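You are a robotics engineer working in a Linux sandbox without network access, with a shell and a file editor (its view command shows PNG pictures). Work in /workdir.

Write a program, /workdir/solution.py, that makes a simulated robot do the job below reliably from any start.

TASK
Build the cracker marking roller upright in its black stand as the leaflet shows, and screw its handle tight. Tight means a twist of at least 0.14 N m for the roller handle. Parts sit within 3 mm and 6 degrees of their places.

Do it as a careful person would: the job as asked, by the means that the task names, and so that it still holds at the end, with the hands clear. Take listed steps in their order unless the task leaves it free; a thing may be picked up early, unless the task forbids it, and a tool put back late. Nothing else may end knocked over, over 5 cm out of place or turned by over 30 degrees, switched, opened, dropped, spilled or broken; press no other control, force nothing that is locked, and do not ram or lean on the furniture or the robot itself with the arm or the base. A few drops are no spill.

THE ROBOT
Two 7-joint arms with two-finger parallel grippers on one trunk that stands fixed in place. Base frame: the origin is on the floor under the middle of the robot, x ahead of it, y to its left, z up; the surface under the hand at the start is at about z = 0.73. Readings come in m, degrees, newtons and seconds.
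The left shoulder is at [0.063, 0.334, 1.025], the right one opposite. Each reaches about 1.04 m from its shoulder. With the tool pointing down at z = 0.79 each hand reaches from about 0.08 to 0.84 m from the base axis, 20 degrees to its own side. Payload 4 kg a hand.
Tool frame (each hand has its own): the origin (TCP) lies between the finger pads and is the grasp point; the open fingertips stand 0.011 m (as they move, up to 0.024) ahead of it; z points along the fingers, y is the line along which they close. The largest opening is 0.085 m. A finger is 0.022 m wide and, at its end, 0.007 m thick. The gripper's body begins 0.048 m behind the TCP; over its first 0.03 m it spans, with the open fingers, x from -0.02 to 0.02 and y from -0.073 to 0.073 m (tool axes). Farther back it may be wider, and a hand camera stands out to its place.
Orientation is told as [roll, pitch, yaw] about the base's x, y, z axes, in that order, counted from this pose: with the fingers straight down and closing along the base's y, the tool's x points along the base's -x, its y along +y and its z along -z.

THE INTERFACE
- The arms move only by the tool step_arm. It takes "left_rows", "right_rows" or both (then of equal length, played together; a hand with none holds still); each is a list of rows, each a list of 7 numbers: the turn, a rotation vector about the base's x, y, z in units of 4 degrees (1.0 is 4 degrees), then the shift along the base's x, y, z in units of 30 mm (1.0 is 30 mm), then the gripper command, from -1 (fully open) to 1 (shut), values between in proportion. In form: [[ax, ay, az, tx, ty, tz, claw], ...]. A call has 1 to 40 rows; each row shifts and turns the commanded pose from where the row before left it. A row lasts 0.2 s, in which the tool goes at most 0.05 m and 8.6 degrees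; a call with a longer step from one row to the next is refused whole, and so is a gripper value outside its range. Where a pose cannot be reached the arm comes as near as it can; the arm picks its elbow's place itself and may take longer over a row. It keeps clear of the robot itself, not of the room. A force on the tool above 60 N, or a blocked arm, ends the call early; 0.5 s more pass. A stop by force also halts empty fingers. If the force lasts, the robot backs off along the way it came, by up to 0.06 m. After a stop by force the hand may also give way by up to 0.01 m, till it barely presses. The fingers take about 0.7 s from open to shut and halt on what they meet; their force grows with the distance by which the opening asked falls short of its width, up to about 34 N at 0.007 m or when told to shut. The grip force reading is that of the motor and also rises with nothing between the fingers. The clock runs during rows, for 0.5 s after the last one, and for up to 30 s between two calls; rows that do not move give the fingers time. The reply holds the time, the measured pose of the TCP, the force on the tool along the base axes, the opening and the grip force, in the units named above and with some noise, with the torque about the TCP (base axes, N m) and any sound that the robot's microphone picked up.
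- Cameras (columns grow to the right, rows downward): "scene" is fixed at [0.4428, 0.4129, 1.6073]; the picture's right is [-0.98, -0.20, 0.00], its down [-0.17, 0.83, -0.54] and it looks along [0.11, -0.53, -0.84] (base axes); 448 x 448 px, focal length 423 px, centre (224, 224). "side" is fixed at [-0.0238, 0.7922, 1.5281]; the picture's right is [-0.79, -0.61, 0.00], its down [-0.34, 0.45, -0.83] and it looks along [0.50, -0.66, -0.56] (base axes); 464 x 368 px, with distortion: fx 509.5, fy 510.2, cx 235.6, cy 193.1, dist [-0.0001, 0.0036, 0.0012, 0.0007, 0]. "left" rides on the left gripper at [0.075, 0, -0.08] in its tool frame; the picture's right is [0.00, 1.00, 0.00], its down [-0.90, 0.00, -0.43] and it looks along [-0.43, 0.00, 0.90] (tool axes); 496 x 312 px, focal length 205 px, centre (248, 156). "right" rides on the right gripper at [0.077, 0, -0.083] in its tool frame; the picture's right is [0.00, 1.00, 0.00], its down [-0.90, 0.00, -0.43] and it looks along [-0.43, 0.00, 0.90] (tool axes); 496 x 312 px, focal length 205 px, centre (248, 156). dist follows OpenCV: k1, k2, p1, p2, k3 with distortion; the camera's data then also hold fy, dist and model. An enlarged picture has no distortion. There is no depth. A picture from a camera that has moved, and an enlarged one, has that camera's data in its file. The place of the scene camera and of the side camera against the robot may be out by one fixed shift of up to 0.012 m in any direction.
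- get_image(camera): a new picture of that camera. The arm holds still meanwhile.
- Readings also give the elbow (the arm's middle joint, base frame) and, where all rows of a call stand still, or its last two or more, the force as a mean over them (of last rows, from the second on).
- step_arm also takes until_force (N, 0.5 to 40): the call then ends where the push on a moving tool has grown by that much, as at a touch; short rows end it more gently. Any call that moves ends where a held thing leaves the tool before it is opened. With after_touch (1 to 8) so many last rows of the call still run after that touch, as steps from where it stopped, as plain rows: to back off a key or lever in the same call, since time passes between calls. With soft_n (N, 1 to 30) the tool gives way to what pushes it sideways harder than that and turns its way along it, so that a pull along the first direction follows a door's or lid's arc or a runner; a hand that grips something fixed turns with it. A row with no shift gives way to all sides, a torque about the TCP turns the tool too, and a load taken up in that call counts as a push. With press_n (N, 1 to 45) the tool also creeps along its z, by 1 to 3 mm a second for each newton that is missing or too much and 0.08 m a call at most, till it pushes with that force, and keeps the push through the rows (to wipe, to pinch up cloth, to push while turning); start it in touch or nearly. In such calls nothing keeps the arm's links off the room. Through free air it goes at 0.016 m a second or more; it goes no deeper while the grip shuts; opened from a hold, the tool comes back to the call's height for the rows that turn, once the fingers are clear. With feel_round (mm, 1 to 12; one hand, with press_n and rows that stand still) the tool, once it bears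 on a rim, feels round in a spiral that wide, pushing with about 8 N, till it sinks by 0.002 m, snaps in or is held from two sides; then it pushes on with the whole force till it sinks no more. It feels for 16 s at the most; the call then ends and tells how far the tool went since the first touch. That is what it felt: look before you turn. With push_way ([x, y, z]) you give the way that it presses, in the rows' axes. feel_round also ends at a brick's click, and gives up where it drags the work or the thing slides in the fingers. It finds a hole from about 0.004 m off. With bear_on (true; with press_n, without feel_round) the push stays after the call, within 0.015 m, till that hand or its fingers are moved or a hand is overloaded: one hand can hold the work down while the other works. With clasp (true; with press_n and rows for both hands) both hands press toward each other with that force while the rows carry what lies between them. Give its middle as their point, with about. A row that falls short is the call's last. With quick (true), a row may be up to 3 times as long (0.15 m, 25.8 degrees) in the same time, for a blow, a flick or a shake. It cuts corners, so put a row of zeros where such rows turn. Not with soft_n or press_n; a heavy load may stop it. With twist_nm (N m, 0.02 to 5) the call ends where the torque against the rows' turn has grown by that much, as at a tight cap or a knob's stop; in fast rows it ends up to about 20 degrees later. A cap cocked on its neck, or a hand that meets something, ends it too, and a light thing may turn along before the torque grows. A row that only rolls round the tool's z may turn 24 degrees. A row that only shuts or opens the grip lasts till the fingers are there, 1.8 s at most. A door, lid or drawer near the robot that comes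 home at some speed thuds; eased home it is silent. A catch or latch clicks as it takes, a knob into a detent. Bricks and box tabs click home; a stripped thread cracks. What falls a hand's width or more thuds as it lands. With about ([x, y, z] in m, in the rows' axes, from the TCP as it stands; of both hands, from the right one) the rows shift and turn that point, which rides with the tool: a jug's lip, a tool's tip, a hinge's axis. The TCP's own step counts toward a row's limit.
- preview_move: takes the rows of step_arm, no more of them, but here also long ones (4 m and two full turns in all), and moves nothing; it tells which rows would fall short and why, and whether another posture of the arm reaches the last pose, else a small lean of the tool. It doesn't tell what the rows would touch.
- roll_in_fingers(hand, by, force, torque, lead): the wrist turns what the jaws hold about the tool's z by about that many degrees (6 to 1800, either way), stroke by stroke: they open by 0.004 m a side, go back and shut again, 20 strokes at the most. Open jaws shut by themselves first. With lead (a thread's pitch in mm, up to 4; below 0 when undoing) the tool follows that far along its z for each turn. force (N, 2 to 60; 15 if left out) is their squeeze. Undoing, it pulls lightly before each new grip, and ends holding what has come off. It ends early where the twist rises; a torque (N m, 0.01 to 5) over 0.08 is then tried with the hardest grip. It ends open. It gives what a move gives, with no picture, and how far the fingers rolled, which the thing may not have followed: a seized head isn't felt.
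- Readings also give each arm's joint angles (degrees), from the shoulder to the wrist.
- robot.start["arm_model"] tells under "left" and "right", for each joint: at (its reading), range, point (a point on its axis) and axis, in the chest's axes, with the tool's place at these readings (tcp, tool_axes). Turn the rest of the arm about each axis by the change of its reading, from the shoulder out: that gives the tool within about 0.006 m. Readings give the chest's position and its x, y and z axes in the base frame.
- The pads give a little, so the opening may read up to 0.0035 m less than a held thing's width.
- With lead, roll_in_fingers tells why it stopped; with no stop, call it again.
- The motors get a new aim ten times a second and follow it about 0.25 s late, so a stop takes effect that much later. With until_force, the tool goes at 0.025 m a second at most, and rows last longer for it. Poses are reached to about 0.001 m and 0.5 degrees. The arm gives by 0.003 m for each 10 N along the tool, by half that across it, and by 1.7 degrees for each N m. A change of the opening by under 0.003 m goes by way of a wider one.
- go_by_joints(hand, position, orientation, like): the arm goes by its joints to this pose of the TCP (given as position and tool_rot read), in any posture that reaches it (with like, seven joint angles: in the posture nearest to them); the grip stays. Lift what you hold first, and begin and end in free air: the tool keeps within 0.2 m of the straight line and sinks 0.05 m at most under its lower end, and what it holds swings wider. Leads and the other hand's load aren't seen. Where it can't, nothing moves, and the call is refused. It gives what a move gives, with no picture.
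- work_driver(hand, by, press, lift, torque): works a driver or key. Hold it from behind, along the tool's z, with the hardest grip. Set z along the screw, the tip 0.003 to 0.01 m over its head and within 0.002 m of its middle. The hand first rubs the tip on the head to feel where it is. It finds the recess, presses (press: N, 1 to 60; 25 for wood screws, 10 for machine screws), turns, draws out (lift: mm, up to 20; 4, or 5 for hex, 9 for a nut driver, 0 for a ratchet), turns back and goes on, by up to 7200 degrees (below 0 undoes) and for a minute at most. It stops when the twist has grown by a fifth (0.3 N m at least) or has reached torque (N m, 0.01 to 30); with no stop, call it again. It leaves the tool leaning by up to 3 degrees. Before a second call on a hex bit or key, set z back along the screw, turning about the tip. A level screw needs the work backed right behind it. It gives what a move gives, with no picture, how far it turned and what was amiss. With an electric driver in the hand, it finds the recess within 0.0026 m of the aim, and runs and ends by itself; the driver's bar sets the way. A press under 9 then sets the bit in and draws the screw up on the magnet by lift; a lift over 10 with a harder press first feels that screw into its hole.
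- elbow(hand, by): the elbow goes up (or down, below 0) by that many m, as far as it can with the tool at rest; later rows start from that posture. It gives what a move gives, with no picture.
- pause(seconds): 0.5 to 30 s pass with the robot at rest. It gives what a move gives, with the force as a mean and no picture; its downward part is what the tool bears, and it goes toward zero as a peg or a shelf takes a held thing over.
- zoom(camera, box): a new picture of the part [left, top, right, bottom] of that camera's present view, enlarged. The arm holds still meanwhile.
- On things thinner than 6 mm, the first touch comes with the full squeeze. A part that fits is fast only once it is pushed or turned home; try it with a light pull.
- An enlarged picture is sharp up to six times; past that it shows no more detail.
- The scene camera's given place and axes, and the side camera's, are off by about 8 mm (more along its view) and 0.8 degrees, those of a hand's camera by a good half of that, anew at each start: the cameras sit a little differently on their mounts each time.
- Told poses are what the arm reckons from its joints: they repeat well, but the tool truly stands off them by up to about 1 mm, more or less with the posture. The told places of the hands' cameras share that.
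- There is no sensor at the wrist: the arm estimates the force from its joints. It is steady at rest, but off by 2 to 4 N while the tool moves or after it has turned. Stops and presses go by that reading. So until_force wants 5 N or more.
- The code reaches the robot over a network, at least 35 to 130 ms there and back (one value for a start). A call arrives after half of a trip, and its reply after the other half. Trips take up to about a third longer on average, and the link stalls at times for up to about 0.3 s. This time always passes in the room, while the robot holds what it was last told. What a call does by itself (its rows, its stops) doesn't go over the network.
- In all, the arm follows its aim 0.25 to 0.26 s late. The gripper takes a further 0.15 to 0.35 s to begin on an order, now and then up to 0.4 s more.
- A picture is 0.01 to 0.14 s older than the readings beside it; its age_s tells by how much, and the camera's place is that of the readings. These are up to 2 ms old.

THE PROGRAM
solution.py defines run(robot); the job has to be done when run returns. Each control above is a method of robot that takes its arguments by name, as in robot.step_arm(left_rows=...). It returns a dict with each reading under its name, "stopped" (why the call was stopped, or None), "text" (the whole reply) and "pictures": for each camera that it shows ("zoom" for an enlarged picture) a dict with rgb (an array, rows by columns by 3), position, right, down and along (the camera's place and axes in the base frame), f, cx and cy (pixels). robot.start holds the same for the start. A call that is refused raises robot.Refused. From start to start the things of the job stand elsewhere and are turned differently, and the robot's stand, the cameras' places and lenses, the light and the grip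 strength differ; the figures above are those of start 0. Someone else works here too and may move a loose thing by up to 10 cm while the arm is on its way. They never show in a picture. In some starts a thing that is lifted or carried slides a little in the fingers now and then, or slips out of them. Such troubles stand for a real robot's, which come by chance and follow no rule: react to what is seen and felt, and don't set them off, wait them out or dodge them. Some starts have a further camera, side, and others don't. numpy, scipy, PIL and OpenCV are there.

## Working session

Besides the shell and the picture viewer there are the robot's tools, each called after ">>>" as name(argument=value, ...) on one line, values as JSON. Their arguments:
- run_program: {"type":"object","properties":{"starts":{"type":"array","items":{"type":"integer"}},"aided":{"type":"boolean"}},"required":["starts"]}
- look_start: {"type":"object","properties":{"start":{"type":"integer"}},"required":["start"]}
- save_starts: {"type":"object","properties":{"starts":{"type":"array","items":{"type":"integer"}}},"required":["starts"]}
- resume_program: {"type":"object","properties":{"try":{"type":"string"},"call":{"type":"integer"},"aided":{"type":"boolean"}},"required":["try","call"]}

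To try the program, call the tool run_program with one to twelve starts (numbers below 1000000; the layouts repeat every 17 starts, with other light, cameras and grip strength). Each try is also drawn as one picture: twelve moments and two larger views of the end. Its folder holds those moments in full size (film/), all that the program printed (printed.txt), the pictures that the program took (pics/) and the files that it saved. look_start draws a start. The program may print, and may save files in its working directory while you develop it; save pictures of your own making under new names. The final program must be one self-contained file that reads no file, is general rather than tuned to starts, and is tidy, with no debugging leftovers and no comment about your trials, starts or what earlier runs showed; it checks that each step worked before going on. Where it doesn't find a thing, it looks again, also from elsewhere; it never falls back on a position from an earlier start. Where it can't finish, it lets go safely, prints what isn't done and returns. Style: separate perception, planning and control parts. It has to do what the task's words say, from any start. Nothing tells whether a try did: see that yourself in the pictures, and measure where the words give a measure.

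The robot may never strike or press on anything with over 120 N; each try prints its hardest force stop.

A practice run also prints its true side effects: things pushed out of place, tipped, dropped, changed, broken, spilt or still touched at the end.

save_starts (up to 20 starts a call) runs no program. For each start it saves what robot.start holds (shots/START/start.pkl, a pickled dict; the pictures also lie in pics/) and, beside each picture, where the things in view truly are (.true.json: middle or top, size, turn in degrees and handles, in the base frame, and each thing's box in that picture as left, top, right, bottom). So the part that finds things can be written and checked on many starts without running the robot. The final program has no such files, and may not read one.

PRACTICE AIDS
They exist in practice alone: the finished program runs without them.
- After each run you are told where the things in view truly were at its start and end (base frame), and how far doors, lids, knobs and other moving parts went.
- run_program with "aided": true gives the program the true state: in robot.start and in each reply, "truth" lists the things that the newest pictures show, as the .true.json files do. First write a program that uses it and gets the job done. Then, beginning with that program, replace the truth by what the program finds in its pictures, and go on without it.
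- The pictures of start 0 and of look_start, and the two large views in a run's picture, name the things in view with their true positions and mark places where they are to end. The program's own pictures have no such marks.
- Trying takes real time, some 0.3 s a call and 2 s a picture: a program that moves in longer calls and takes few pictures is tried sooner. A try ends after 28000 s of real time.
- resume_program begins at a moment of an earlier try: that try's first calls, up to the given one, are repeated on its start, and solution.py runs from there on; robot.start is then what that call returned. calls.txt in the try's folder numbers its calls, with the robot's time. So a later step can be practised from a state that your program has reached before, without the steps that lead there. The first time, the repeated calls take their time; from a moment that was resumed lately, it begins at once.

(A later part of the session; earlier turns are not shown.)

```bash
cd /workdir; cat src/20_plan.py
```

```text
# ======================================================================================
# Planning
# ======================================================================================

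class ArmModel:
    """Kinematics of one arm, for many postures at once."""

    def __init__(self, start, hand):
        model = start["arm_model"][hand]
        chest = Pose(np.array(start["chest position"]), np.array(start["chest axes"]).T)
        self.reference = np.radians(model["at"])
        self.low, self.high = np.radians(model["range"]).T
        self.low[5] = 0    # the wrist is to bend one way only, so that no route flips it
        self.points = chest.apply(model["point"])
        self.axes = unit(np.array(model["axis"]) @ chest.R.T)
        tool_axes = Rotation.from_matrix(chest.R @ np.array(model["tool_axes"]).T).as_matrix()
        self.tool = Pose(chest.apply(model["tcp"]), tool_axes)

    def forward(self, joints):
        """The TCP's places and orientations, and each joint's point and axis."""
        joints = np.atleast_2d(joints)
        R, shift = np.tile(np.eye(3), (len(joints), 1, 1)), np.zeros((len(joints), 3))
        points, axes = [], []
        for point, axis, angle in zip(self.points, self.axes, (joints - self.reference).T):
            points.append(R @ point + shift)
            axes.append(R @ axis)
            R = R @ turn(angle[:, None] * axis)
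            shift = points[-1] - R @ point
        return R @ self.tool.p + shift, R @ self.tool.R, np.stack(points, 1), np.stack(axes, 1)

    def pose(self, joints):
        p, R, _, _ = self.forward(joints)
        return Pose(p[0], R[0])

    def solve(self, p, R, joints, rounds):
        """Least-motion steps toward the poses, as the robot takes them; also what is left over."""
        lever = 0.3
        for _ in range(rounds):
            now_p, now_R, points, axes = self.forward(joints)
            error = np.hstack([p - now_p, lever * turn_between(now_R, R)])
            rows = np.concatenate([np.cross(axes, now_p[:, None] - points), lever * axes], 2)
            normal = rows.transpose(0, 2, 1) @ rows + 1e-4 * np.eye(6)
            step = (rows @ np.linalg.solve(normal, error[..., None]))[..., 0]
            step /= np.maximum(1, np.abs(step).max(1, keepdims=True) / 0.4)
            joints = np.clip(joints + step, self.low, self.high)
        return joints, np.linalg.norm(error, axis=1)

    def limit_margin(self, joints):
        return np.minimum(joints - self.low, self.high - joints).min(-1)


def joint_way(start, goal):
    """How far apart postures are; the last joint, which only turns the hand, counts for less."""
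    return np.linalg.norm((start - goal) * (1, 1, 1, 1, 1, 1, 0.4), axis=-1)


def hand_balls(opening):
    """Balls (x, y, z, radius) in the tool frame that fill the gripper, its camera and the wrist."""
    side, tip = opening / 2, fingertip_reach(opening)
    finger = [(x, side + 0.0035, tip - back, 0.0035)
              for x in (-0.0075, 0, 0.0075) for back in (0.0035, 0.011, 0.019, 0.027, 0.034)]
    finger += [(x, side + 0.008, tip - back, 0.006)
               for x in (-0.004, 0.004) for back in (0.012, 0.022, 0.032)]
    finger += [(0, side + 0.010, tip - 0.046, 0.014), (0, side + 0.022, tip - 0.052, 0.013),
               (0, side / 2 + 0.042, tip / 2 - 0.064, 0.015), (0, 0.060, -0.078, 0.016),
               (0.008, side / 2 + 0.010, tip / 2 - 0.062, 0.012),
               (-0.008, side / 2 + 0.010, tip / 2 - 0.062, 0.012),
               (0, 0.010, -0.066, 0.020), (0, 0.026, -0.088, 0.022),
               (-0.044, 0.008, -0.092, 0.014), (-0.044, 0.008, -0.112, 0.014),
               (0.058, 0.020, -0.172, 0.032)]
    middle = [(0, 0, -0.125, 0.040), (0, 0, -0.165, 0.050), (0, 0, -0.21, 0.052),
              (0, 0, -0.26, 0.056), (0.052, 0, -0.110, 0.012), (0.082, 0, -0.099, 0.023)]
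    return np.vstack([finger, np.array(finger) * [1, -1, 1, 1], middle])


def thing_balls(kind, pose):
    """Balls that fill a part at this pose."""
    radius, _, half_length = HALF_SIZE[kind]
    if kind in DISCS:
        angles = np.linspace(0, 2 * np.pi, 10, endpoint=False)
        ring = radius - half_length
        balls = [(ring * np.cos(a), ring * np.sin(a), 0, half_length) for a in angles]
    else:
        balls = [(0, 0, z, 0.015) for z in np.linspace(-0.018, 0.018, 4)]
    if kind == "axle":
        balls += [(0, 0, half_length + z, 0.007) for z in np.linspace(0.01, ROD_LENGTH, 12)]
    balls = np.array(balls)
    return np.c_[pose.apply(balls[:, :3]), balls[:, 3]]


def place_balls(balls, p, R):
    """Tool-frame balls at many tool poses: an array of poses by balls by 4."""
    centres = balls[:, :3] @ R.transpose(0, 2, 1) + p[:, None]
    return np.concatenate([centres, np.broadcast_to(balls[:, 3:], (len(p), len(balls), 1))], 2)


class Obstacles:
    """Boxes and cylinders, with the distance of balls from the nearest of them."""

    def __init__(self):
        self.solids = []

    def add(self, pose, half, is_round=False):
        self.solids.append((pose, np.asarray(half, float), is_round))

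    def add_between(self, low, high):
        self.add(Pose((np.array(low) + high) / 2), (np.array(high) - low) / 2)

    def add_thing(self, thing):
        self.add(thing.pose, thing.half, thing.kind in DISCS)
        if thing.kind == "axle":
            middle = thing.pose @ Pose((thing.half[2] + ROD_LENGTH / 2) * EZ)
            self.add(middle, (ROD_RADIUS, ROD_RADIUS, ROD_LENGTH / 2), True)

    def clearance(self, balls):
        nearest = np.full(balls.shape[:-1], 1.0)
        for pose, half, is_round in self.solids:
            local = np.abs(pose.local(balls[..., :3]))
            if is_round:
                over = np.stack([np.hypot(local[..., 0], local[..., 1]) - half[0],
                                 local[..., 2] - half[2]], -1)
            else:
                over = local - half
            distance = np.linalg.norm(np.maximum(over, 0), axis=-1) + np.minimum(over.max(-1), 0)
            nearest = np.minimum(nearest, distance)
        return (nearest - balls[..., 3]).min(-1)


def room_obstacles(scene):
    """The fixed furniture, placed by the board that lies on it, and the robot's own frame."""
    room = Obstacles()
    if scene.board is None:
        room.add_between((-1, -2, 0), (2, 2, 0.88))
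        room.add_between((0.66, -2, 0), (2, 2, 1.0))
        nearest_x, farthest_x, y = 0.36, 0.60, -0.05
    else:
        nearest_x = farthest_x = scene.board.pose.p[0]
        y = scene.board.pose.p[1] + 0.01
    room.add_between((-1, -2, 1.25), (farthest_x - 0.05, y - 0.43, 2))     # shelf on the right
    room.add_between((-1, -2, 1.07), (farthest_x - 0.15, y - 0.54, 1.3))   # its brackets
    room.add_between((-1, -2, 0), (2, y - 0.64, 2))                        # wall on the right
    room.add_between((nearest_x + 0.35, -2, 1.43), (2, 2, 2))              # shelves ahead
    room.add_between((nearest_x + 0.57, -2, 0), (2, 2, 2))                 # wall ahead
    room.add_between((-0.3, -0.5, 0), (0.17, 0.5, 0.75))                   # the arms' plinth
    room.add_between((-0.2, -0.06, 0), (0.0, 0.06, 2))                     # the mast
    room.add_between((-0.2, -0.16, 1.55), (0.08, 0.16, 2))                 # the head
    return room


def table_obstacles(scene, without=None):
    """Everything that stands or lies on the table."""
    things = Obstacles()
    for thing in scene.loose:
        if thing is not without:
            things.add_thing(thing)
    if scene.leaflet is not None:
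        slant = LEAFLET_HEIGHT / np.cos(LEAFLET_LEAN)
        face = scene.leaflet @ Pose(np.zeros(3), turn(LEAFLET_LEAN * EY))
        things.add(face @ Pose(np.array([0.05, 0, slant / 2])),
                   (0.05, LEAFLET_WIDTH / 2 + 0.015, slant / 2 + 0.005))
    elif scene.board is not None:
        things.add_between((scene.board.pose.p[0] + 0.22, -2, 0), (2, 2, TABLE_Z + LEAFLET_HEIGHT))
    if scene.stand is not None:
        things.add_thing(scene.stand)
    if scene.mounted:
        shoulder = Pose(scene.on_rod(0), scene.axle.R)
        radius = HALF_SIZE["guide ring" if scene.stack_height else "long spacer"][0]
        things.add(shoulder, (ROD_RADIUS, ROD_RADIUS, ROD_LENGTH + 0.002), True)
        things.add(shoulder.shifted(-0.02 * EZ), (radius, radius, 0.02 + scene.stack_height), True)
    if "handle" in scene.mounted:
        things.add(Pose(scene.on_rod(ROD_LENGTH)), (0.017, 0.017, 0.05), True)
    return things


def surface_obstacles(scene):
    surfaces = Obstacles()
    surfaces.add_between((-1, -2, 0), (2, 2, TABLE_Z))
    if scene.board is not None:
        surfaces.add_thing(scene.board)
    return surfaces


class Grip(NamedTuple):
    """How a part is taken."""
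    lean: int    # of the hand against the part's axis, in degrees
    along: float = 0.0    # how far from the usual place, along that axis


@dataclass(eq=False)
class Stroke:
    """Straight moves of one hand: a route by the joints ends at the first of the poses."""
    poses: list
    cost: float = 0.0
    hold: Pose = None    # the part's pose in the tool frame, where the stroke grasps one
    grip: Grip = None
    joints: np.ndarray = None
    hand: str = None

    def samples(self, count=4):
        poses = [self.poses[0]]
        for start, end in zip(self.poses, self.poses[1:]):
            poses += [start.toward(end, (k + 1) / count) for k in range(count)]
        return np.array([pose.p for pose in poses]), np.array([pose.R for pose in poses])


class Planner:
    """Chooses postures for strokes and finds routes between postures that touch nothing."""

    ARM_MARGIN = 0.015
    ROUTE_MARGIN = 0.012
    STROKE_MARGIN = 0.003

    def __init__(self, start, scene):
        self.arms = {hand: ArmModel(start, hand) for hand in HANDS}
        self.scene = scene
        self.random = np.random.default_rng(0)

    def _link_balls(self, points):
        shoulder, elbow, wrist = points[:, 1], points[:, 3], points[:, 5]
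        centres = [shoulder + share * (elbow - shoulder) for share in (0.3, 0.5, 0.7, 0.85, 1)]
        centres += [elbow + share * (wrist - elbow) for share in (0.2, 0.4, 0.6, 0.8, 1)]
        return np.concatenate([np.stack(centres, 1), np.full((len(points), 10, 1), 0.064)], 2)

    def _other_arm(self, hand, postures):
        other = HANDS[1 - HANDS.index(hand)]
        p, R, points, _ = self.arms[other].forward(postures[other])
        hand_part = np.array([(0.02, 0, z, 0.085) for z in (-0.04, -0.12, -0.2)])
        return np.vstack([self._link_balls(points)[0], place_balls(hand_part, p, R)[0]])

    def _arm_clearance(self, hand, joints, postures):
        """Distance of the links from the room, the table's things, the other arm and the base."""
        arm = self.arms[hand]
        p, R, points, _ = arm.forward(joints)
        links = self._link_balls(points)
        hand_part = place_balls(np.array([(0.02, 0, z, 0.08) for z in (-0.04, -0.12, -0.2)]), p, R)
        solids = Obstacles()
        solids.solids = table_obstacles(self.scene).solids + surface_obstacles(self.scene).solids
        room = room_obstacles(self.scene)
        own_base = Obstacles()
        own_base.add(Pose(arm.points[0]), (0.07, 0.07, 0.19), True)
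        outer = np.concatenate([links[:, 6:], hand_part], 1)
        whole = np.concatenate([links, hand_part], 1)
        other = self._other_arm(hand, postures)
        between = (np.linalg.norm(whole[:, :, None, :3] - other[:, :3], axis=-1)
                   - whole[:, :, None, 3] - other[:, 3]).min((1, 2))
        return np.minimum.reduce([solids.clearance(links), room.clearance(links), between - 0.01,
                                  room.clearance(place_balls(hand_balls(0.06), p, R)),
                                  own_base.clearance(outer)])

    def _seeds(self, hand, p, R):
        """Rough elbow-up postures for each pose: several elbow swings, each with several wrist rolls."""
        arm = self.arms[hand]
        reach = p - 0.31 * R[:, :, 2] - arm.points[1]
        sense = np.sign(arm.axes[0][2])
        bearing = np.arctan2(reach[:, 1], reach[:, 0])
        seeds = []
        for elbow_swing in (-0.9, -0.45, 0, 0.45, 0.9):
            for roll, bend in ((0, 1.0), (1.5, 1.0), (-1.5, 1.0), (2.6, 0.6), (-2.6, 0.6)):
                joints = np.tile([0, 0.7, elbow_swing, 1.5, roll, bend, 0], (len(p), 1))
                joints[:, 0] = sense * bearing + 0.6 * elbow_swing
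                _, seed_R, _, axes = arm.forward(joints)
                twist = np.einsum("ni,ni->n", turn_between(seed_R, R), axes[:, 6])
                joints[:, 6] = np.clip(twist, -2.8, 2.8)
                seeds.append(joints)
        return np.stack(seeds, 1)

    def rank(self, hand, strokes, postures, opening, things, load=None, effort=0.2, limit=120):
        """The strokes that this hand can make, best first, with each posture to begin them in.

        effort is the cost of a radian of the way there.
        """
        arm = self.arms[hand]
        if not strokes:
            return []
        p, R = (np.array(part) for part in zip(*(stroke.samples() for stroke in strokes)))
        steps = p.shape[1]
        balls = hand_balls(opening) if load is None else np.vstack([hand_balls(opening), load])
        gaps = things.clearance(place_balls(balls, p.reshape(-1, 3), R.reshape(-1, 3, 3)))
        gaps = gaps.reshape(-1, steps).min(1)
        wrist_reach = np.linalg.norm(p - 0.31 * R[..., 2] - arm.points[1], axis=-1)
        costs = np.array([stroke.cost for stroke in strokes]) + 60 * np.maximum(0, 0.02 - gaps)
        usable = np.flatnonzero((gaps > self.STROKE_MARGIN) & (wrist_reach.max(1) < 0.735)
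                                & (wrist_reach.min(1) > 0.25))
        usable = usable[np.argsort(costs[usable], kind="stable")][:limit]
        if not len(usable):
            return []

        seeds = self._seeds(hand, p[usable, 0], R[usable, 0])
        seeds = np.concatenate([seeds, np.tile(postures[hand], (len(usable), 1, 1))], 1)
        index = np.repeat(usable, seeds.shape[1])
        first, error = arm.solve(p[index, 0], R[index, 0], seeds.reshape(-1, 7), 25)
        sane = (error < 1e-3) & (first[:, 1] > -0.2) & (np.abs(first[:, [0, 2]]).max(1) < 2.0)
        index, first = index[sane], first[sane]
        joints, extra = first, np.zeros(len(first))
        for step in range(steps):
            if not len(index):
                return []
            moved, error = arm.solve(p[index, step], R[index, step], joints, 5)
            margin = arm.limit_margin(moved)
            room = self._arm_clearance(hand, moved, postures)
            extra = np.maximum(extra, 4 * np.maximum(0, 25 * DEG - margin)
                               + 12 * np.maximum(0, 0.06 - room)
                               + 0.4 * np.maximum(0, np.abs(moved[:, 6]) - 100 * DEG))
            good = ((error < 1e-3) & (margin > 5 * DEG) & (room > self.ARM_MARGIN)
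                    & (np.abs(moved - joints).max(1) < 0.6))
            index, first, joints, extra = index[good], first[good], moved[good], extra[good]
        total = (costs[index] + extra + effort * joint_way(first, postures[hand])
                 + 0.15 * np.abs(first[:, 2]) + 0.1 * np.abs(first[:, 4]))
        ranked = {}
        for k in np.argsort(total):
            stroke = replace(strokes[index[k]], cost=total[k], joints=first[k], hand=hand)
            ranked.setdefault((index[k], *np.round(first[k, [2, 4, 6]] / 1.2)), stroke)
        return list(ranked.values())

    def route(self, hand, goal, postures, opening, load=None):
        """Postures to pass on the way to the goal, each reached straight by the joints, or None."""
        arm, start = self.arms[hand], postures[hand]
        balls = hand_balls(opening) if load is None else np.vstack([hand_balls(opening), load])
        things = table_obstacles(self.scene)
        things.solids += surface_obstacles(self.scene).solids

        def spare(joints):
            p, R, _, _ = arm.forward(joints)
            return np.minimum(things.clearance(place_balls(balls, p, R)) - self.ROUTE_MARGIN,
                              self._arm_clearance(hand, joints, postures) - self.ARM_MARGIN)

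        ends = np.array([start, goal])
        allowed = np.minimum(spare(ends), 0) - 1e-4

        def is_clear(a, b):
            joints = np.linspace(a, b, 3 + int(np.abs(b - a).max() / 0.025))
            from_ends = np.abs(joints[:, None] - ends).max(-1)
            needed = (allowed + 0.08 * from_ends).min(1).clip(None, 0.015)
            return bool(np.all(spare(joints) >= needed))

        if is_clear(start, goal):
            return [goal]
        raised = [self._raised(hand, joints) for joints in ends]
        for between in ([raised[0]], [raised[1]], raised):
            path = [start, *between, goal]
            if all(is_clear(a, b) for a, b in zip(path, path[1:])):
                return path[1:]
        return self._search(arm, start, goal, raised, spare, is_clear)

    def _raised(self, hand, joints):
        pose = self.arms[hand].pose(joints)
        high = np.r_[pose.p[:2], max(pose.p[2] + 0.04, 1.03)]
        return self.arms[hand].solve(high[None], pose.R[None], joints[None], 12)[0][0]

    def _search(self, arm, start, goal, raised, spare, is_clear):
        """Grow a tree of free straight moves from each end until they can be joined."""
        shares = self.random.uniform(0, 1, (400, 1))
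        samples = raised[0] + shares * (raised[1] - raised[0]) + self.random.normal(0, 0.35, (400, 7))
        samples = samples[(arm.limit_margin(samples) > 8 * DEG) & (spare(samples) > 0.02)]
        length = np.abs(samples - start).max(1) + np.abs(samples - goal).max(1)
        trees = [[start]], [[goal]]
        for joints in [*raised, *samples[np.argsort(length)][:50]]:
            branches = []
            for tree in trees:
                near = sorted(tree, key=lambda path: (len(path), np.abs(path[-1] - joints).max()))
                branches.append(next((path for path in near[:4] if is_clear(path[-1], joints)), None))
            if all(branch is not None for branch in branches):
                return [*branches[0][1:], joints, *branches[1][::-1]]
            for tree, branch in zip(trees, branches):
                if branch is not None:
                    tree.append([*branch, joints])
        return None

    def legs(self, hand, start, goal):
        """Split a straight joint move into legs along which the tool itself goes nearly straight."""
        p = self.arms[hand].forward(np.linspace(start, goal, 15))[0]
        along = unit(p[-1] - p[0])
        bulge = np.linalg.norm(np.cross(p - p[0], along), axis=1).max()
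        sag = min(p[0, 2], p[-1, 2]) - p[:, 2].min()
        if bulge < 0.12 and sag < 0.03:
            return [goal]
        middle = (start + goal) / 2
        return self.legs(hand, start, middle) + self.legs(hand, middle, goal)
```

```bash
cd /workdir; cat src/21_strokes.py src/30_control.py
```

```text
# The grips from which a part can be mounted, each with its cost, and those with which it can
# be carried to another place.
MOUNT_GRIPS = {
    "axle": {Grip(70): 0, Grip(62): 0.1, Grip(78): 0.2},
    "handle": {Grip(0): 0, Grip(15): 0.1, Grip(30): 0.3},
    **dict.fromkeys(DISCS, {Grip(lean): 0.01 * max(0, lean - 30) for lean in (10, 20, 30, 42, 50, 56)}),
}
CARRY_GRIPS = {
    "axle": {Grip(lean, along): 15 * along for lean in (90, 70, 110, -90) for along in (0, 0.035, 0.06, 0.085)},
    "handle": {Grip(lean): 0 for lean in (0, 180, *range(-135, -29, 15), *range(30, 136, 15))},
    **dict.fromkeys(DISCS, {Grip(lean): 0 for lean in (0, 20, -20, 40, -40, 60, 80)}),
}
HOVER = 0.06          # above a grasp, where the hand takes a close look
PAD_CLEARANCE = 0.0012


def pad_outline(width, opening):
    """Points round the ends of both pads, shut on this width and open, in the tool frame."""
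    tip = fingertip_reach(width)
    outline = [(x, 0) for x in np.linspace(-1, 1, 7)] + [(x, back) for x in (-1, 1) for back in (0.005, 0.01, 0.02)]
    return np.array([(x * PAD_HALF_WIDTH, side * y, tip - back) for x, back in outline for side in (-1, 1)
                     for y in (width / 2, opening / 2 + PAD_THICKNESS)])


def hand_on_part(kind, grip):
    """The tool's pose in the frame of a part that it holds with this grip."""
    lean = grip.lean * DEG
    R, tip = hand_rotation(0, lean), fingertip_reach(grip_width(kind))
    if kind not in DISCS:
        height, depth = (0.019, 0.007) if kind == "axle" else (0.03 * np.cos(lean) ** 3 * 0.6, 0.009)
        depth += 0.004 * (kind == "handle") * np.cos(lean) ** 8
        return Pose((height + grip.along) * EZ - R @ ((tip - depth) * EZ), R)
    # The pads' lowest corner stays just above the disc's underside, and their cut with the
    # disc's middle plane is centred on its axis.
    bite, slope = min(HALF_SIZE[kind][2] - 0.0015, 0.008), max(np.tan(abs(lean)), 1e-3)
    near, far = -bite * slope, min(bite / slope, 2 * PAD_HALF_WIDTH / np.cos(lean) - bite * slope)
    side = 1 if lean >= 0 else -1
    corner = np.array([side * (near + far) / 2, 0, -bite])
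    return Pose(corner - R @ (-side * PAD_HALF_WIDTH, 0, tip), R)


def body_clears(obstacles, pose, opening):
    """Whether the hand behind its pads keeps off these obstacles."""
    balls = hand_balls(opening)
    balls = balls[balls[:, 2] < fingertip_reach(opening) - 0.04]
    return obstacles.clearance(np.c_[pose.apply(balls[:, :3]), balls[:, 3]]) > 0.005


def grasp_strokes(thing, grips, scene):
    """Ways down onto a part; grips maps each grip to its cost."""
    kind, surfaces, itself = thing.kind, surface_obstacles(scene), Obstacles()
    opening = open_width(kind)
    itself.add_thing(thing)
    if kind in DISCS:
        frames = [Pose(thing.pose.p, swing(EZ, side * thing.pose.axis)) for side in (1, -1)
                  if side * thing.pose.axis[2] > -0.3]
        downhill = np.arctan2(thing.pose.axis[1], thing.pose.axis[0]) if thing.tilt > 5 * DEG else 0
        yaws = downhill + np.arange(0, 360, 15) * DEG
        lifts = np.arange(0, 0.0021 if kind == "marking wheel" else 0.0036, 0.0005)
    else:
        frames, yaws, lifts = [thing.pose], np.arange(4) * 90 * DEG, np.arange(0, 0.0061, 0.0005)
    outline, strokes = pad_outline(grip_width(kind), opening), []
    for frame, yaw, grip in product(frames, yaws, grips):
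        part = frame @ upright((0, 0, 0), yaw)
        grasp = part @ hand_on_part(kind, grip)
        askew = abs(grasp.R[2, 1])
        if askew > 0.35 or grasp.axis[2] > -0.35:
            continue
        points = np.pad(grasp.apply(outline) + lifts[:, None, None] * EZ, ((0, 0), (0, 0), (0, 1)))
        enough = lifts[surfaces.clearance(points) > PAD_CLEARANCE]
        if len(enough) and body_clears(surfaces, grasp, opening) and body_clears(itself, grasp, opening):
            grasp = grasp.shifted(enough[0] * EZ)
            cost = grips[grip] + 250 * enough[0] + 3 * askew
            strokes.append(Stroke([grasp.shifted(HOVER * EZ), grasp], cost, grasp.inverse() @ part, grip))
    return strokes


def is_free(stroke, thing, scene):
    """Whether the open hand keeps off all other things on this way down to a part."""
    balls = place_balls(hand_balls(open_width(thing.kind)), *stroke.samples())
    return table_obstacles(scene, thing).clearance(balls).min() > 0.0015


def seat_of(kind, scene):
    """Where a part's middle is when it meets the rod's tip or the socket's rim, and when it is down."""
    half = HALF_SIZE[kind][2]
    if kind == "axle":
        return scene.axle.p + SOCKET_DEPTH * EZ, scene.axle.p
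    below = ROD_LENGTH - HANDLE_LEAD_IN if kind == "handle" else scene.stack_height
    return scene.on_rod(ROD_LENGTH + half), scene.on_rod(below + half)


def tool_for(kind, hold, place, near, scene):
    """The tool's pose, turned least from orientation near, that sets the held part upright at a place."""
    R = swing(near @ hold.axis, EZ) @ near
    if kind == "axle":
        across = scene.stand.pose.R.T @ R @ hold.R[:, 0]
        R = turn(-((np.arctan2(across[1], across[0]) + np.pi / 4) % (np.pi / 2) - np.pi / 4) * EZ) @ R
    return Pose(place - R @ hold.p, R)


def backward(pose):
    """The level direction from a hand's camera toward its fingers' other side."""
    return -unit(np.cross(pose.R[:, 1], EZ)) * np.sign(np.cross(pose.R[:, 1], EZ) @ (pose.R[:, 0] + 0.5 * pose.axis))


def withdrawn(pose):
    return pose.shifted(-WITHDRAW * pose.axis)


def mount_strokes(kind, hold, scene):
    """Ways to mount a held part: a view of its seat, the way down, and the way back."""
    meets, home = seat_of(kind, scene)
    strokes = []
    for yaw in np.arange(0, 360, 90 if kind == "axle" else 15) * DEG:
        near = scene.stand.pose.R @ turn(yaw * EZ) @ hold.R.T
        above = tool_for(kind, hold, meets + 0.015 * EZ, near, scene)
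        down = tool_for(kind, hold, home + 0.008 * EZ, near, scene)
        back = {"axle": 0.08, "handle": 0.045}.get(kind, 0.07)
        poses = [above.shifted(back * backward(above) + 0.005 * EZ), above, down]
        if kind == "handle":
            poses += [down.turned(turn(-share * SCREW_STROKE * EZ), home) for share in (0.5, 1)]
            poses += [withdrawn(poses[-1])]
        poses += [withdrawn(down)]
        strokes.append(Stroke(poses, 0, hold))
    return strokes


def neighbours(things, scene):
    """The other loose parts that lie near enough to these to be in a hand's way, the nearest first."""
    own = Obstacles()
    for thing in things:
        own.add_thing(thing)
    gaps = {other: own.clearance(thing_balls(other.kind, other.pose)) for other in scene.loose if other not in things}
    return sorted((other for other in gaps if gaps[other] < 0.06), key=gaps.get)


def free_spots(scene):
    """A few roomy places on the board, near where both hands work with ease."""
    spots = scene.board.pose.apply(shift_grid((0.1, 0.3, 0), 0.02) + 0.012 * EZ)
    room = table_obstacles(scene).clearance(np.pad(spots, ((0, 0), (0, 1)))[:, None])
    costs = np.linalg.norm((spots - AHEAD)[:, :2], axis=1) + 4 * np.maximum(0, 0.09 - room)
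    chosen = []
    for k in np.argsort(costs):
        if room[k] > 0.04 and all(np.linalg.norm(spots[k] - other) > 0.07 for other in chosen):
            chosen.append(spots[k])
    return chosen[:3]


def set_down_strokes(kind, hold, spots, scene):
    """Ways to set a held part down: discs flat, the axle lying, the handle standing if it can."""
    lying = [turn(90 * DEG * EY) @ turn(roll * DEG * EZ) for roll in range(0, 360, 90)]
    stances = [(np.eye(3), 0)] * (kind != "axle") + [(R, 3) for R in lying if kind not in DISCS]
    stances += [(turn(np.pi * EX), 0)] * (kind in DISCS)
    surfaces, strokes = surface_obstacles(scene), []
    for (rank, spot), (stance, cost) in product(enumerate(spots), stances):
        down = scene.settled(kind, Pose(spot, stance)) @ hold.inverse()
        if down.axis[2] > -0.3 or not body_clears(surfaces, down, open_width(kind)):
            continue
        for yaw in np.arange(0, 360, 20) * DEG:
            turned = down.turned(turn(yaw * EZ), spot)
            top_turned_away = max(0.0, (turned @ hold).axis[0] + 0.7) * (kind == "handle" and cost > 0)
            strokes.append(Stroke([turned.shifted(HOVER * EZ), turned], cost + 0.4 * rank + top_turned_away, hold))
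    return strokes


def view_strokes(target, sight, camera, yaws, leans, play=0.03):
    """Poses in which the target lies at about sight in the camera's frame; angles in degrees.

    The earlier yaws and leans are the better ones.
    """
    strokes = []
    for shift, (y, yaw), (k, lean) in product(shift_grid((play,) * 3, play), enumerate(yaws), enumerate(leans)):
        R = hand_rotation(yaw * DEG, lean * DEG)
        cost = 0.35 * np.abs(shift).sum() / play + 0.15 * y + 0.25 * k
        strokes.append(Stroke([Pose(target + shift - R @ camera.mount.apply(sight), R)], cost))
    return strokes


def parking_strokes(hand):
    """Poses at the hand's own side of the table, out of the other arm's way."""
    side = 1 if hand == "left" else -1
    return [Stroke([Pose(np.array([x, side * y, 1.0]), hand_rotation(yaw * DEG, lean * DEG))], x - 6 * y)
            for x, y, yaw, lean in product((0.34, 0.42, 0.5), (0.36, 0.43, 0.5), (150, 180, 210), (0, 20, 40))]


# ======================================================================================
# Control
# ======================================================================================

class Hand:
    """One arm with its gripper and camera: the robot's calls in metres and radians."""

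    ROW_SHIFT, ROW_TURN, ROW_SECONDS, MAX_ROWS = 0.03, 4 * DEG, 0.2, 40

    def __init__(self, robot, name, readings):
        self.robot, self.name, self.readings = robot, name, readings
        self.claw = -1.0
        self.camera = Camera(robot.start["pictures"][name], self.pose)
        self.held = None    # the part in the fingers, posed in the tool frame
        self.held_width = 0.0

    def _reading(self, what):
        return np.array(self.readings[f"{self.name}_{what}"], float)

    @property
    def pose(self):
        R = Rotation.from_euler("xyz", self._reading("tool_rot"), degrees=True).as_matrix()
        return Pose(self._reading("position"), R @ FINGERS_DOWN)

    @property
    def joints(self):
        return np.radians(self._reading("joint angles"))

    @property
    def opening(self):
        return float(self._reading("width"))

    @property
    def load(self):
        """Balls that fill the held part, in the tool frame."""
        return None if self.held is None else thing_balls(self.held.kind, self.held.pose)

    def _call(self, control, **arguments):
        try:
            reply = getattr(self.robot, control)(**arguments)
        except self.robot.Refused as refusal:
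            raise Refusal(f"the robot refused a move of the {self.name} arm ({refusal})") from refusal
        self.readings.update(reply)
        if self.held is not None and self.opening < self.held_width - 0.006:
            kind, self.held = self.held.kind, None
            self.set_opening(open_width(kind))
            raise Trouble(f"the {kind} has left the fingers")
        return reply["stopped"]

    def follow(self, poses, settle=2, **options):
        """Pass these poses, one to a row, and come to rest; gives why it was stopped, or None."""
        poses = [self.pose, *poses]
        steps = [(turn_between(a.R, b.R) / self.ROW_TURN, (b.p - a.p) / self.ROW_SHIFT)
                 for a, b in zip(poses, poses[1:])] + [(np.zeros(3), np.zeros(3))] * settle
        rows = [[*map(float, rotation), *map(float, shift), self.claw] for rotation, shift in steps]
        for first in range(0, len(rows), self.MAX_ROWS):
            part = {f"{self.name}_rows": rows[first:first + self.MAX_ROWS]}
            stopped = self._call("step_arm", **part, **options)
            if stopped:
                return stopped
        return None

    def move(self, goal, speed=0.08, **options):
        """Go straight to a pose; gives why the move was stopped, or None."""
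        start = self.pose
        distance, angle = start.gap(goal)
        count = int(np.ceil(max(distance / (speed * self.ROW_SECONDS), angle / (6 * DEG), 1)))
        return self.follow([start.toward(goal, (k + 1) / count) for k in range(count)], **options)

    def reach(self, goal, speed=0.08, within=0.003):
        """Go straight to a pose through free air, and make sure of having got there."""
        for _ in range(3):
            stopped = self.move(goal, speed)
            if stopped or self.pose.gap(goal)[0] < within:
                break
        if self.pose.gap(goal)[0] > within + 0.003:
            raise Trouble(f"the {self.name} hand fell short of its aim ({stopped})")

    def feel(self, goal, force=6.0):
        """Go straight toward a pose until something is in the way; gives the way that is left.

        The force reading wavers, so only a second stop at the same place counts as a touch.
        """
        left = np.inf
        for _ in range(6):
            stopped = self.move(goal, 0.025, until_force=force)
            before, left = left, self.pose.gap(goal)[0]
            if not stopped or left < 0.003 or before - left < 0.004:
                break
        return left

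    def rest(self, rows=2):
        self.follow([], rows)

    def set_opening(self, opening):
        """Open or shut the fingers and wait for them; what they open from is no longer held."""
        if opening > self.opening + 0.002:
            self.held = None
        self.claw = float(np.clip(1 - 2 * opening / MAX_OPENING, -1, 1))
        self.rest(3)

    def grip(self, part):
        """Shut the fingers on a part, given in the tool frame, and make sure of its width."""
        self.set_opening(0)
        width = 2 * ROD_RADIUS if part.by_rod else grip_width(part.kind)
        if not -0.005 < self.opening - width < 0.003:
            raise Trouble(f"the fingers shut to {self.opening:.3f} m, which is not the {part.kind}")
        self.held, self.held_width = part, self.opening

    def torque_at_rest(self):
        """The mean torque about the vertical while the arm stands still."""
        torques = []
        for _ in range(4):
            self.rest(1)
            torques.append(self._reading("torque")[2])
        return float(np.mean(torques))

    def go_by_joints(self, goal, joints):
        """Go to a pose in the posture nearest to these joints."""
        angles = Rotation.from_matrix(goal.R @ FINGERS_DOWN).as_euler("xyz", degrees=True)
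        stopped = self._call("go_by_joints", hand=self.name, position=goal.p.tolist(),
                             orientation=angles.tolist(), like=np.degrees(joints).tolist())
        if stopped:
            raise Trouble(f"the {self.name} arm did not get there ({stopped})")

    def look(self, box, past_hand=True, past_load=True):
        """The part [left, top, right, bottom] of the camera's view, enlarged.

        What the hand or its load hides is left out, unless they are themselves to be seen.
        """
        raw = self.robot.zoom(camera=self.name, box=[int(v) for v in box])["pictures"]["zoom"]
        picture = Picture(raw, self.camera, self.pose.p)
        hiding = [hand_balls(self.opening)] if past_hand else []
        if past_load and self.held is not None:
            hiding.append(self.load + (0, 0, 0, 0.003))
            picture.hide_within((picture.tool @ self.held.pose).apply(hull_points(self.held.kind)))
        for balls in hiding:
            picture.hide_behind_balls(picture.tool.apply(balls[:, :3]), balls[:, 3])
        return picture

    def look_at(self, places, radius, **options):
        """An enlarged picture of balls of this radius round places in the room."""
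        return self.look(self.camera.box_around(self.pose.local(places), radius), **options)
```

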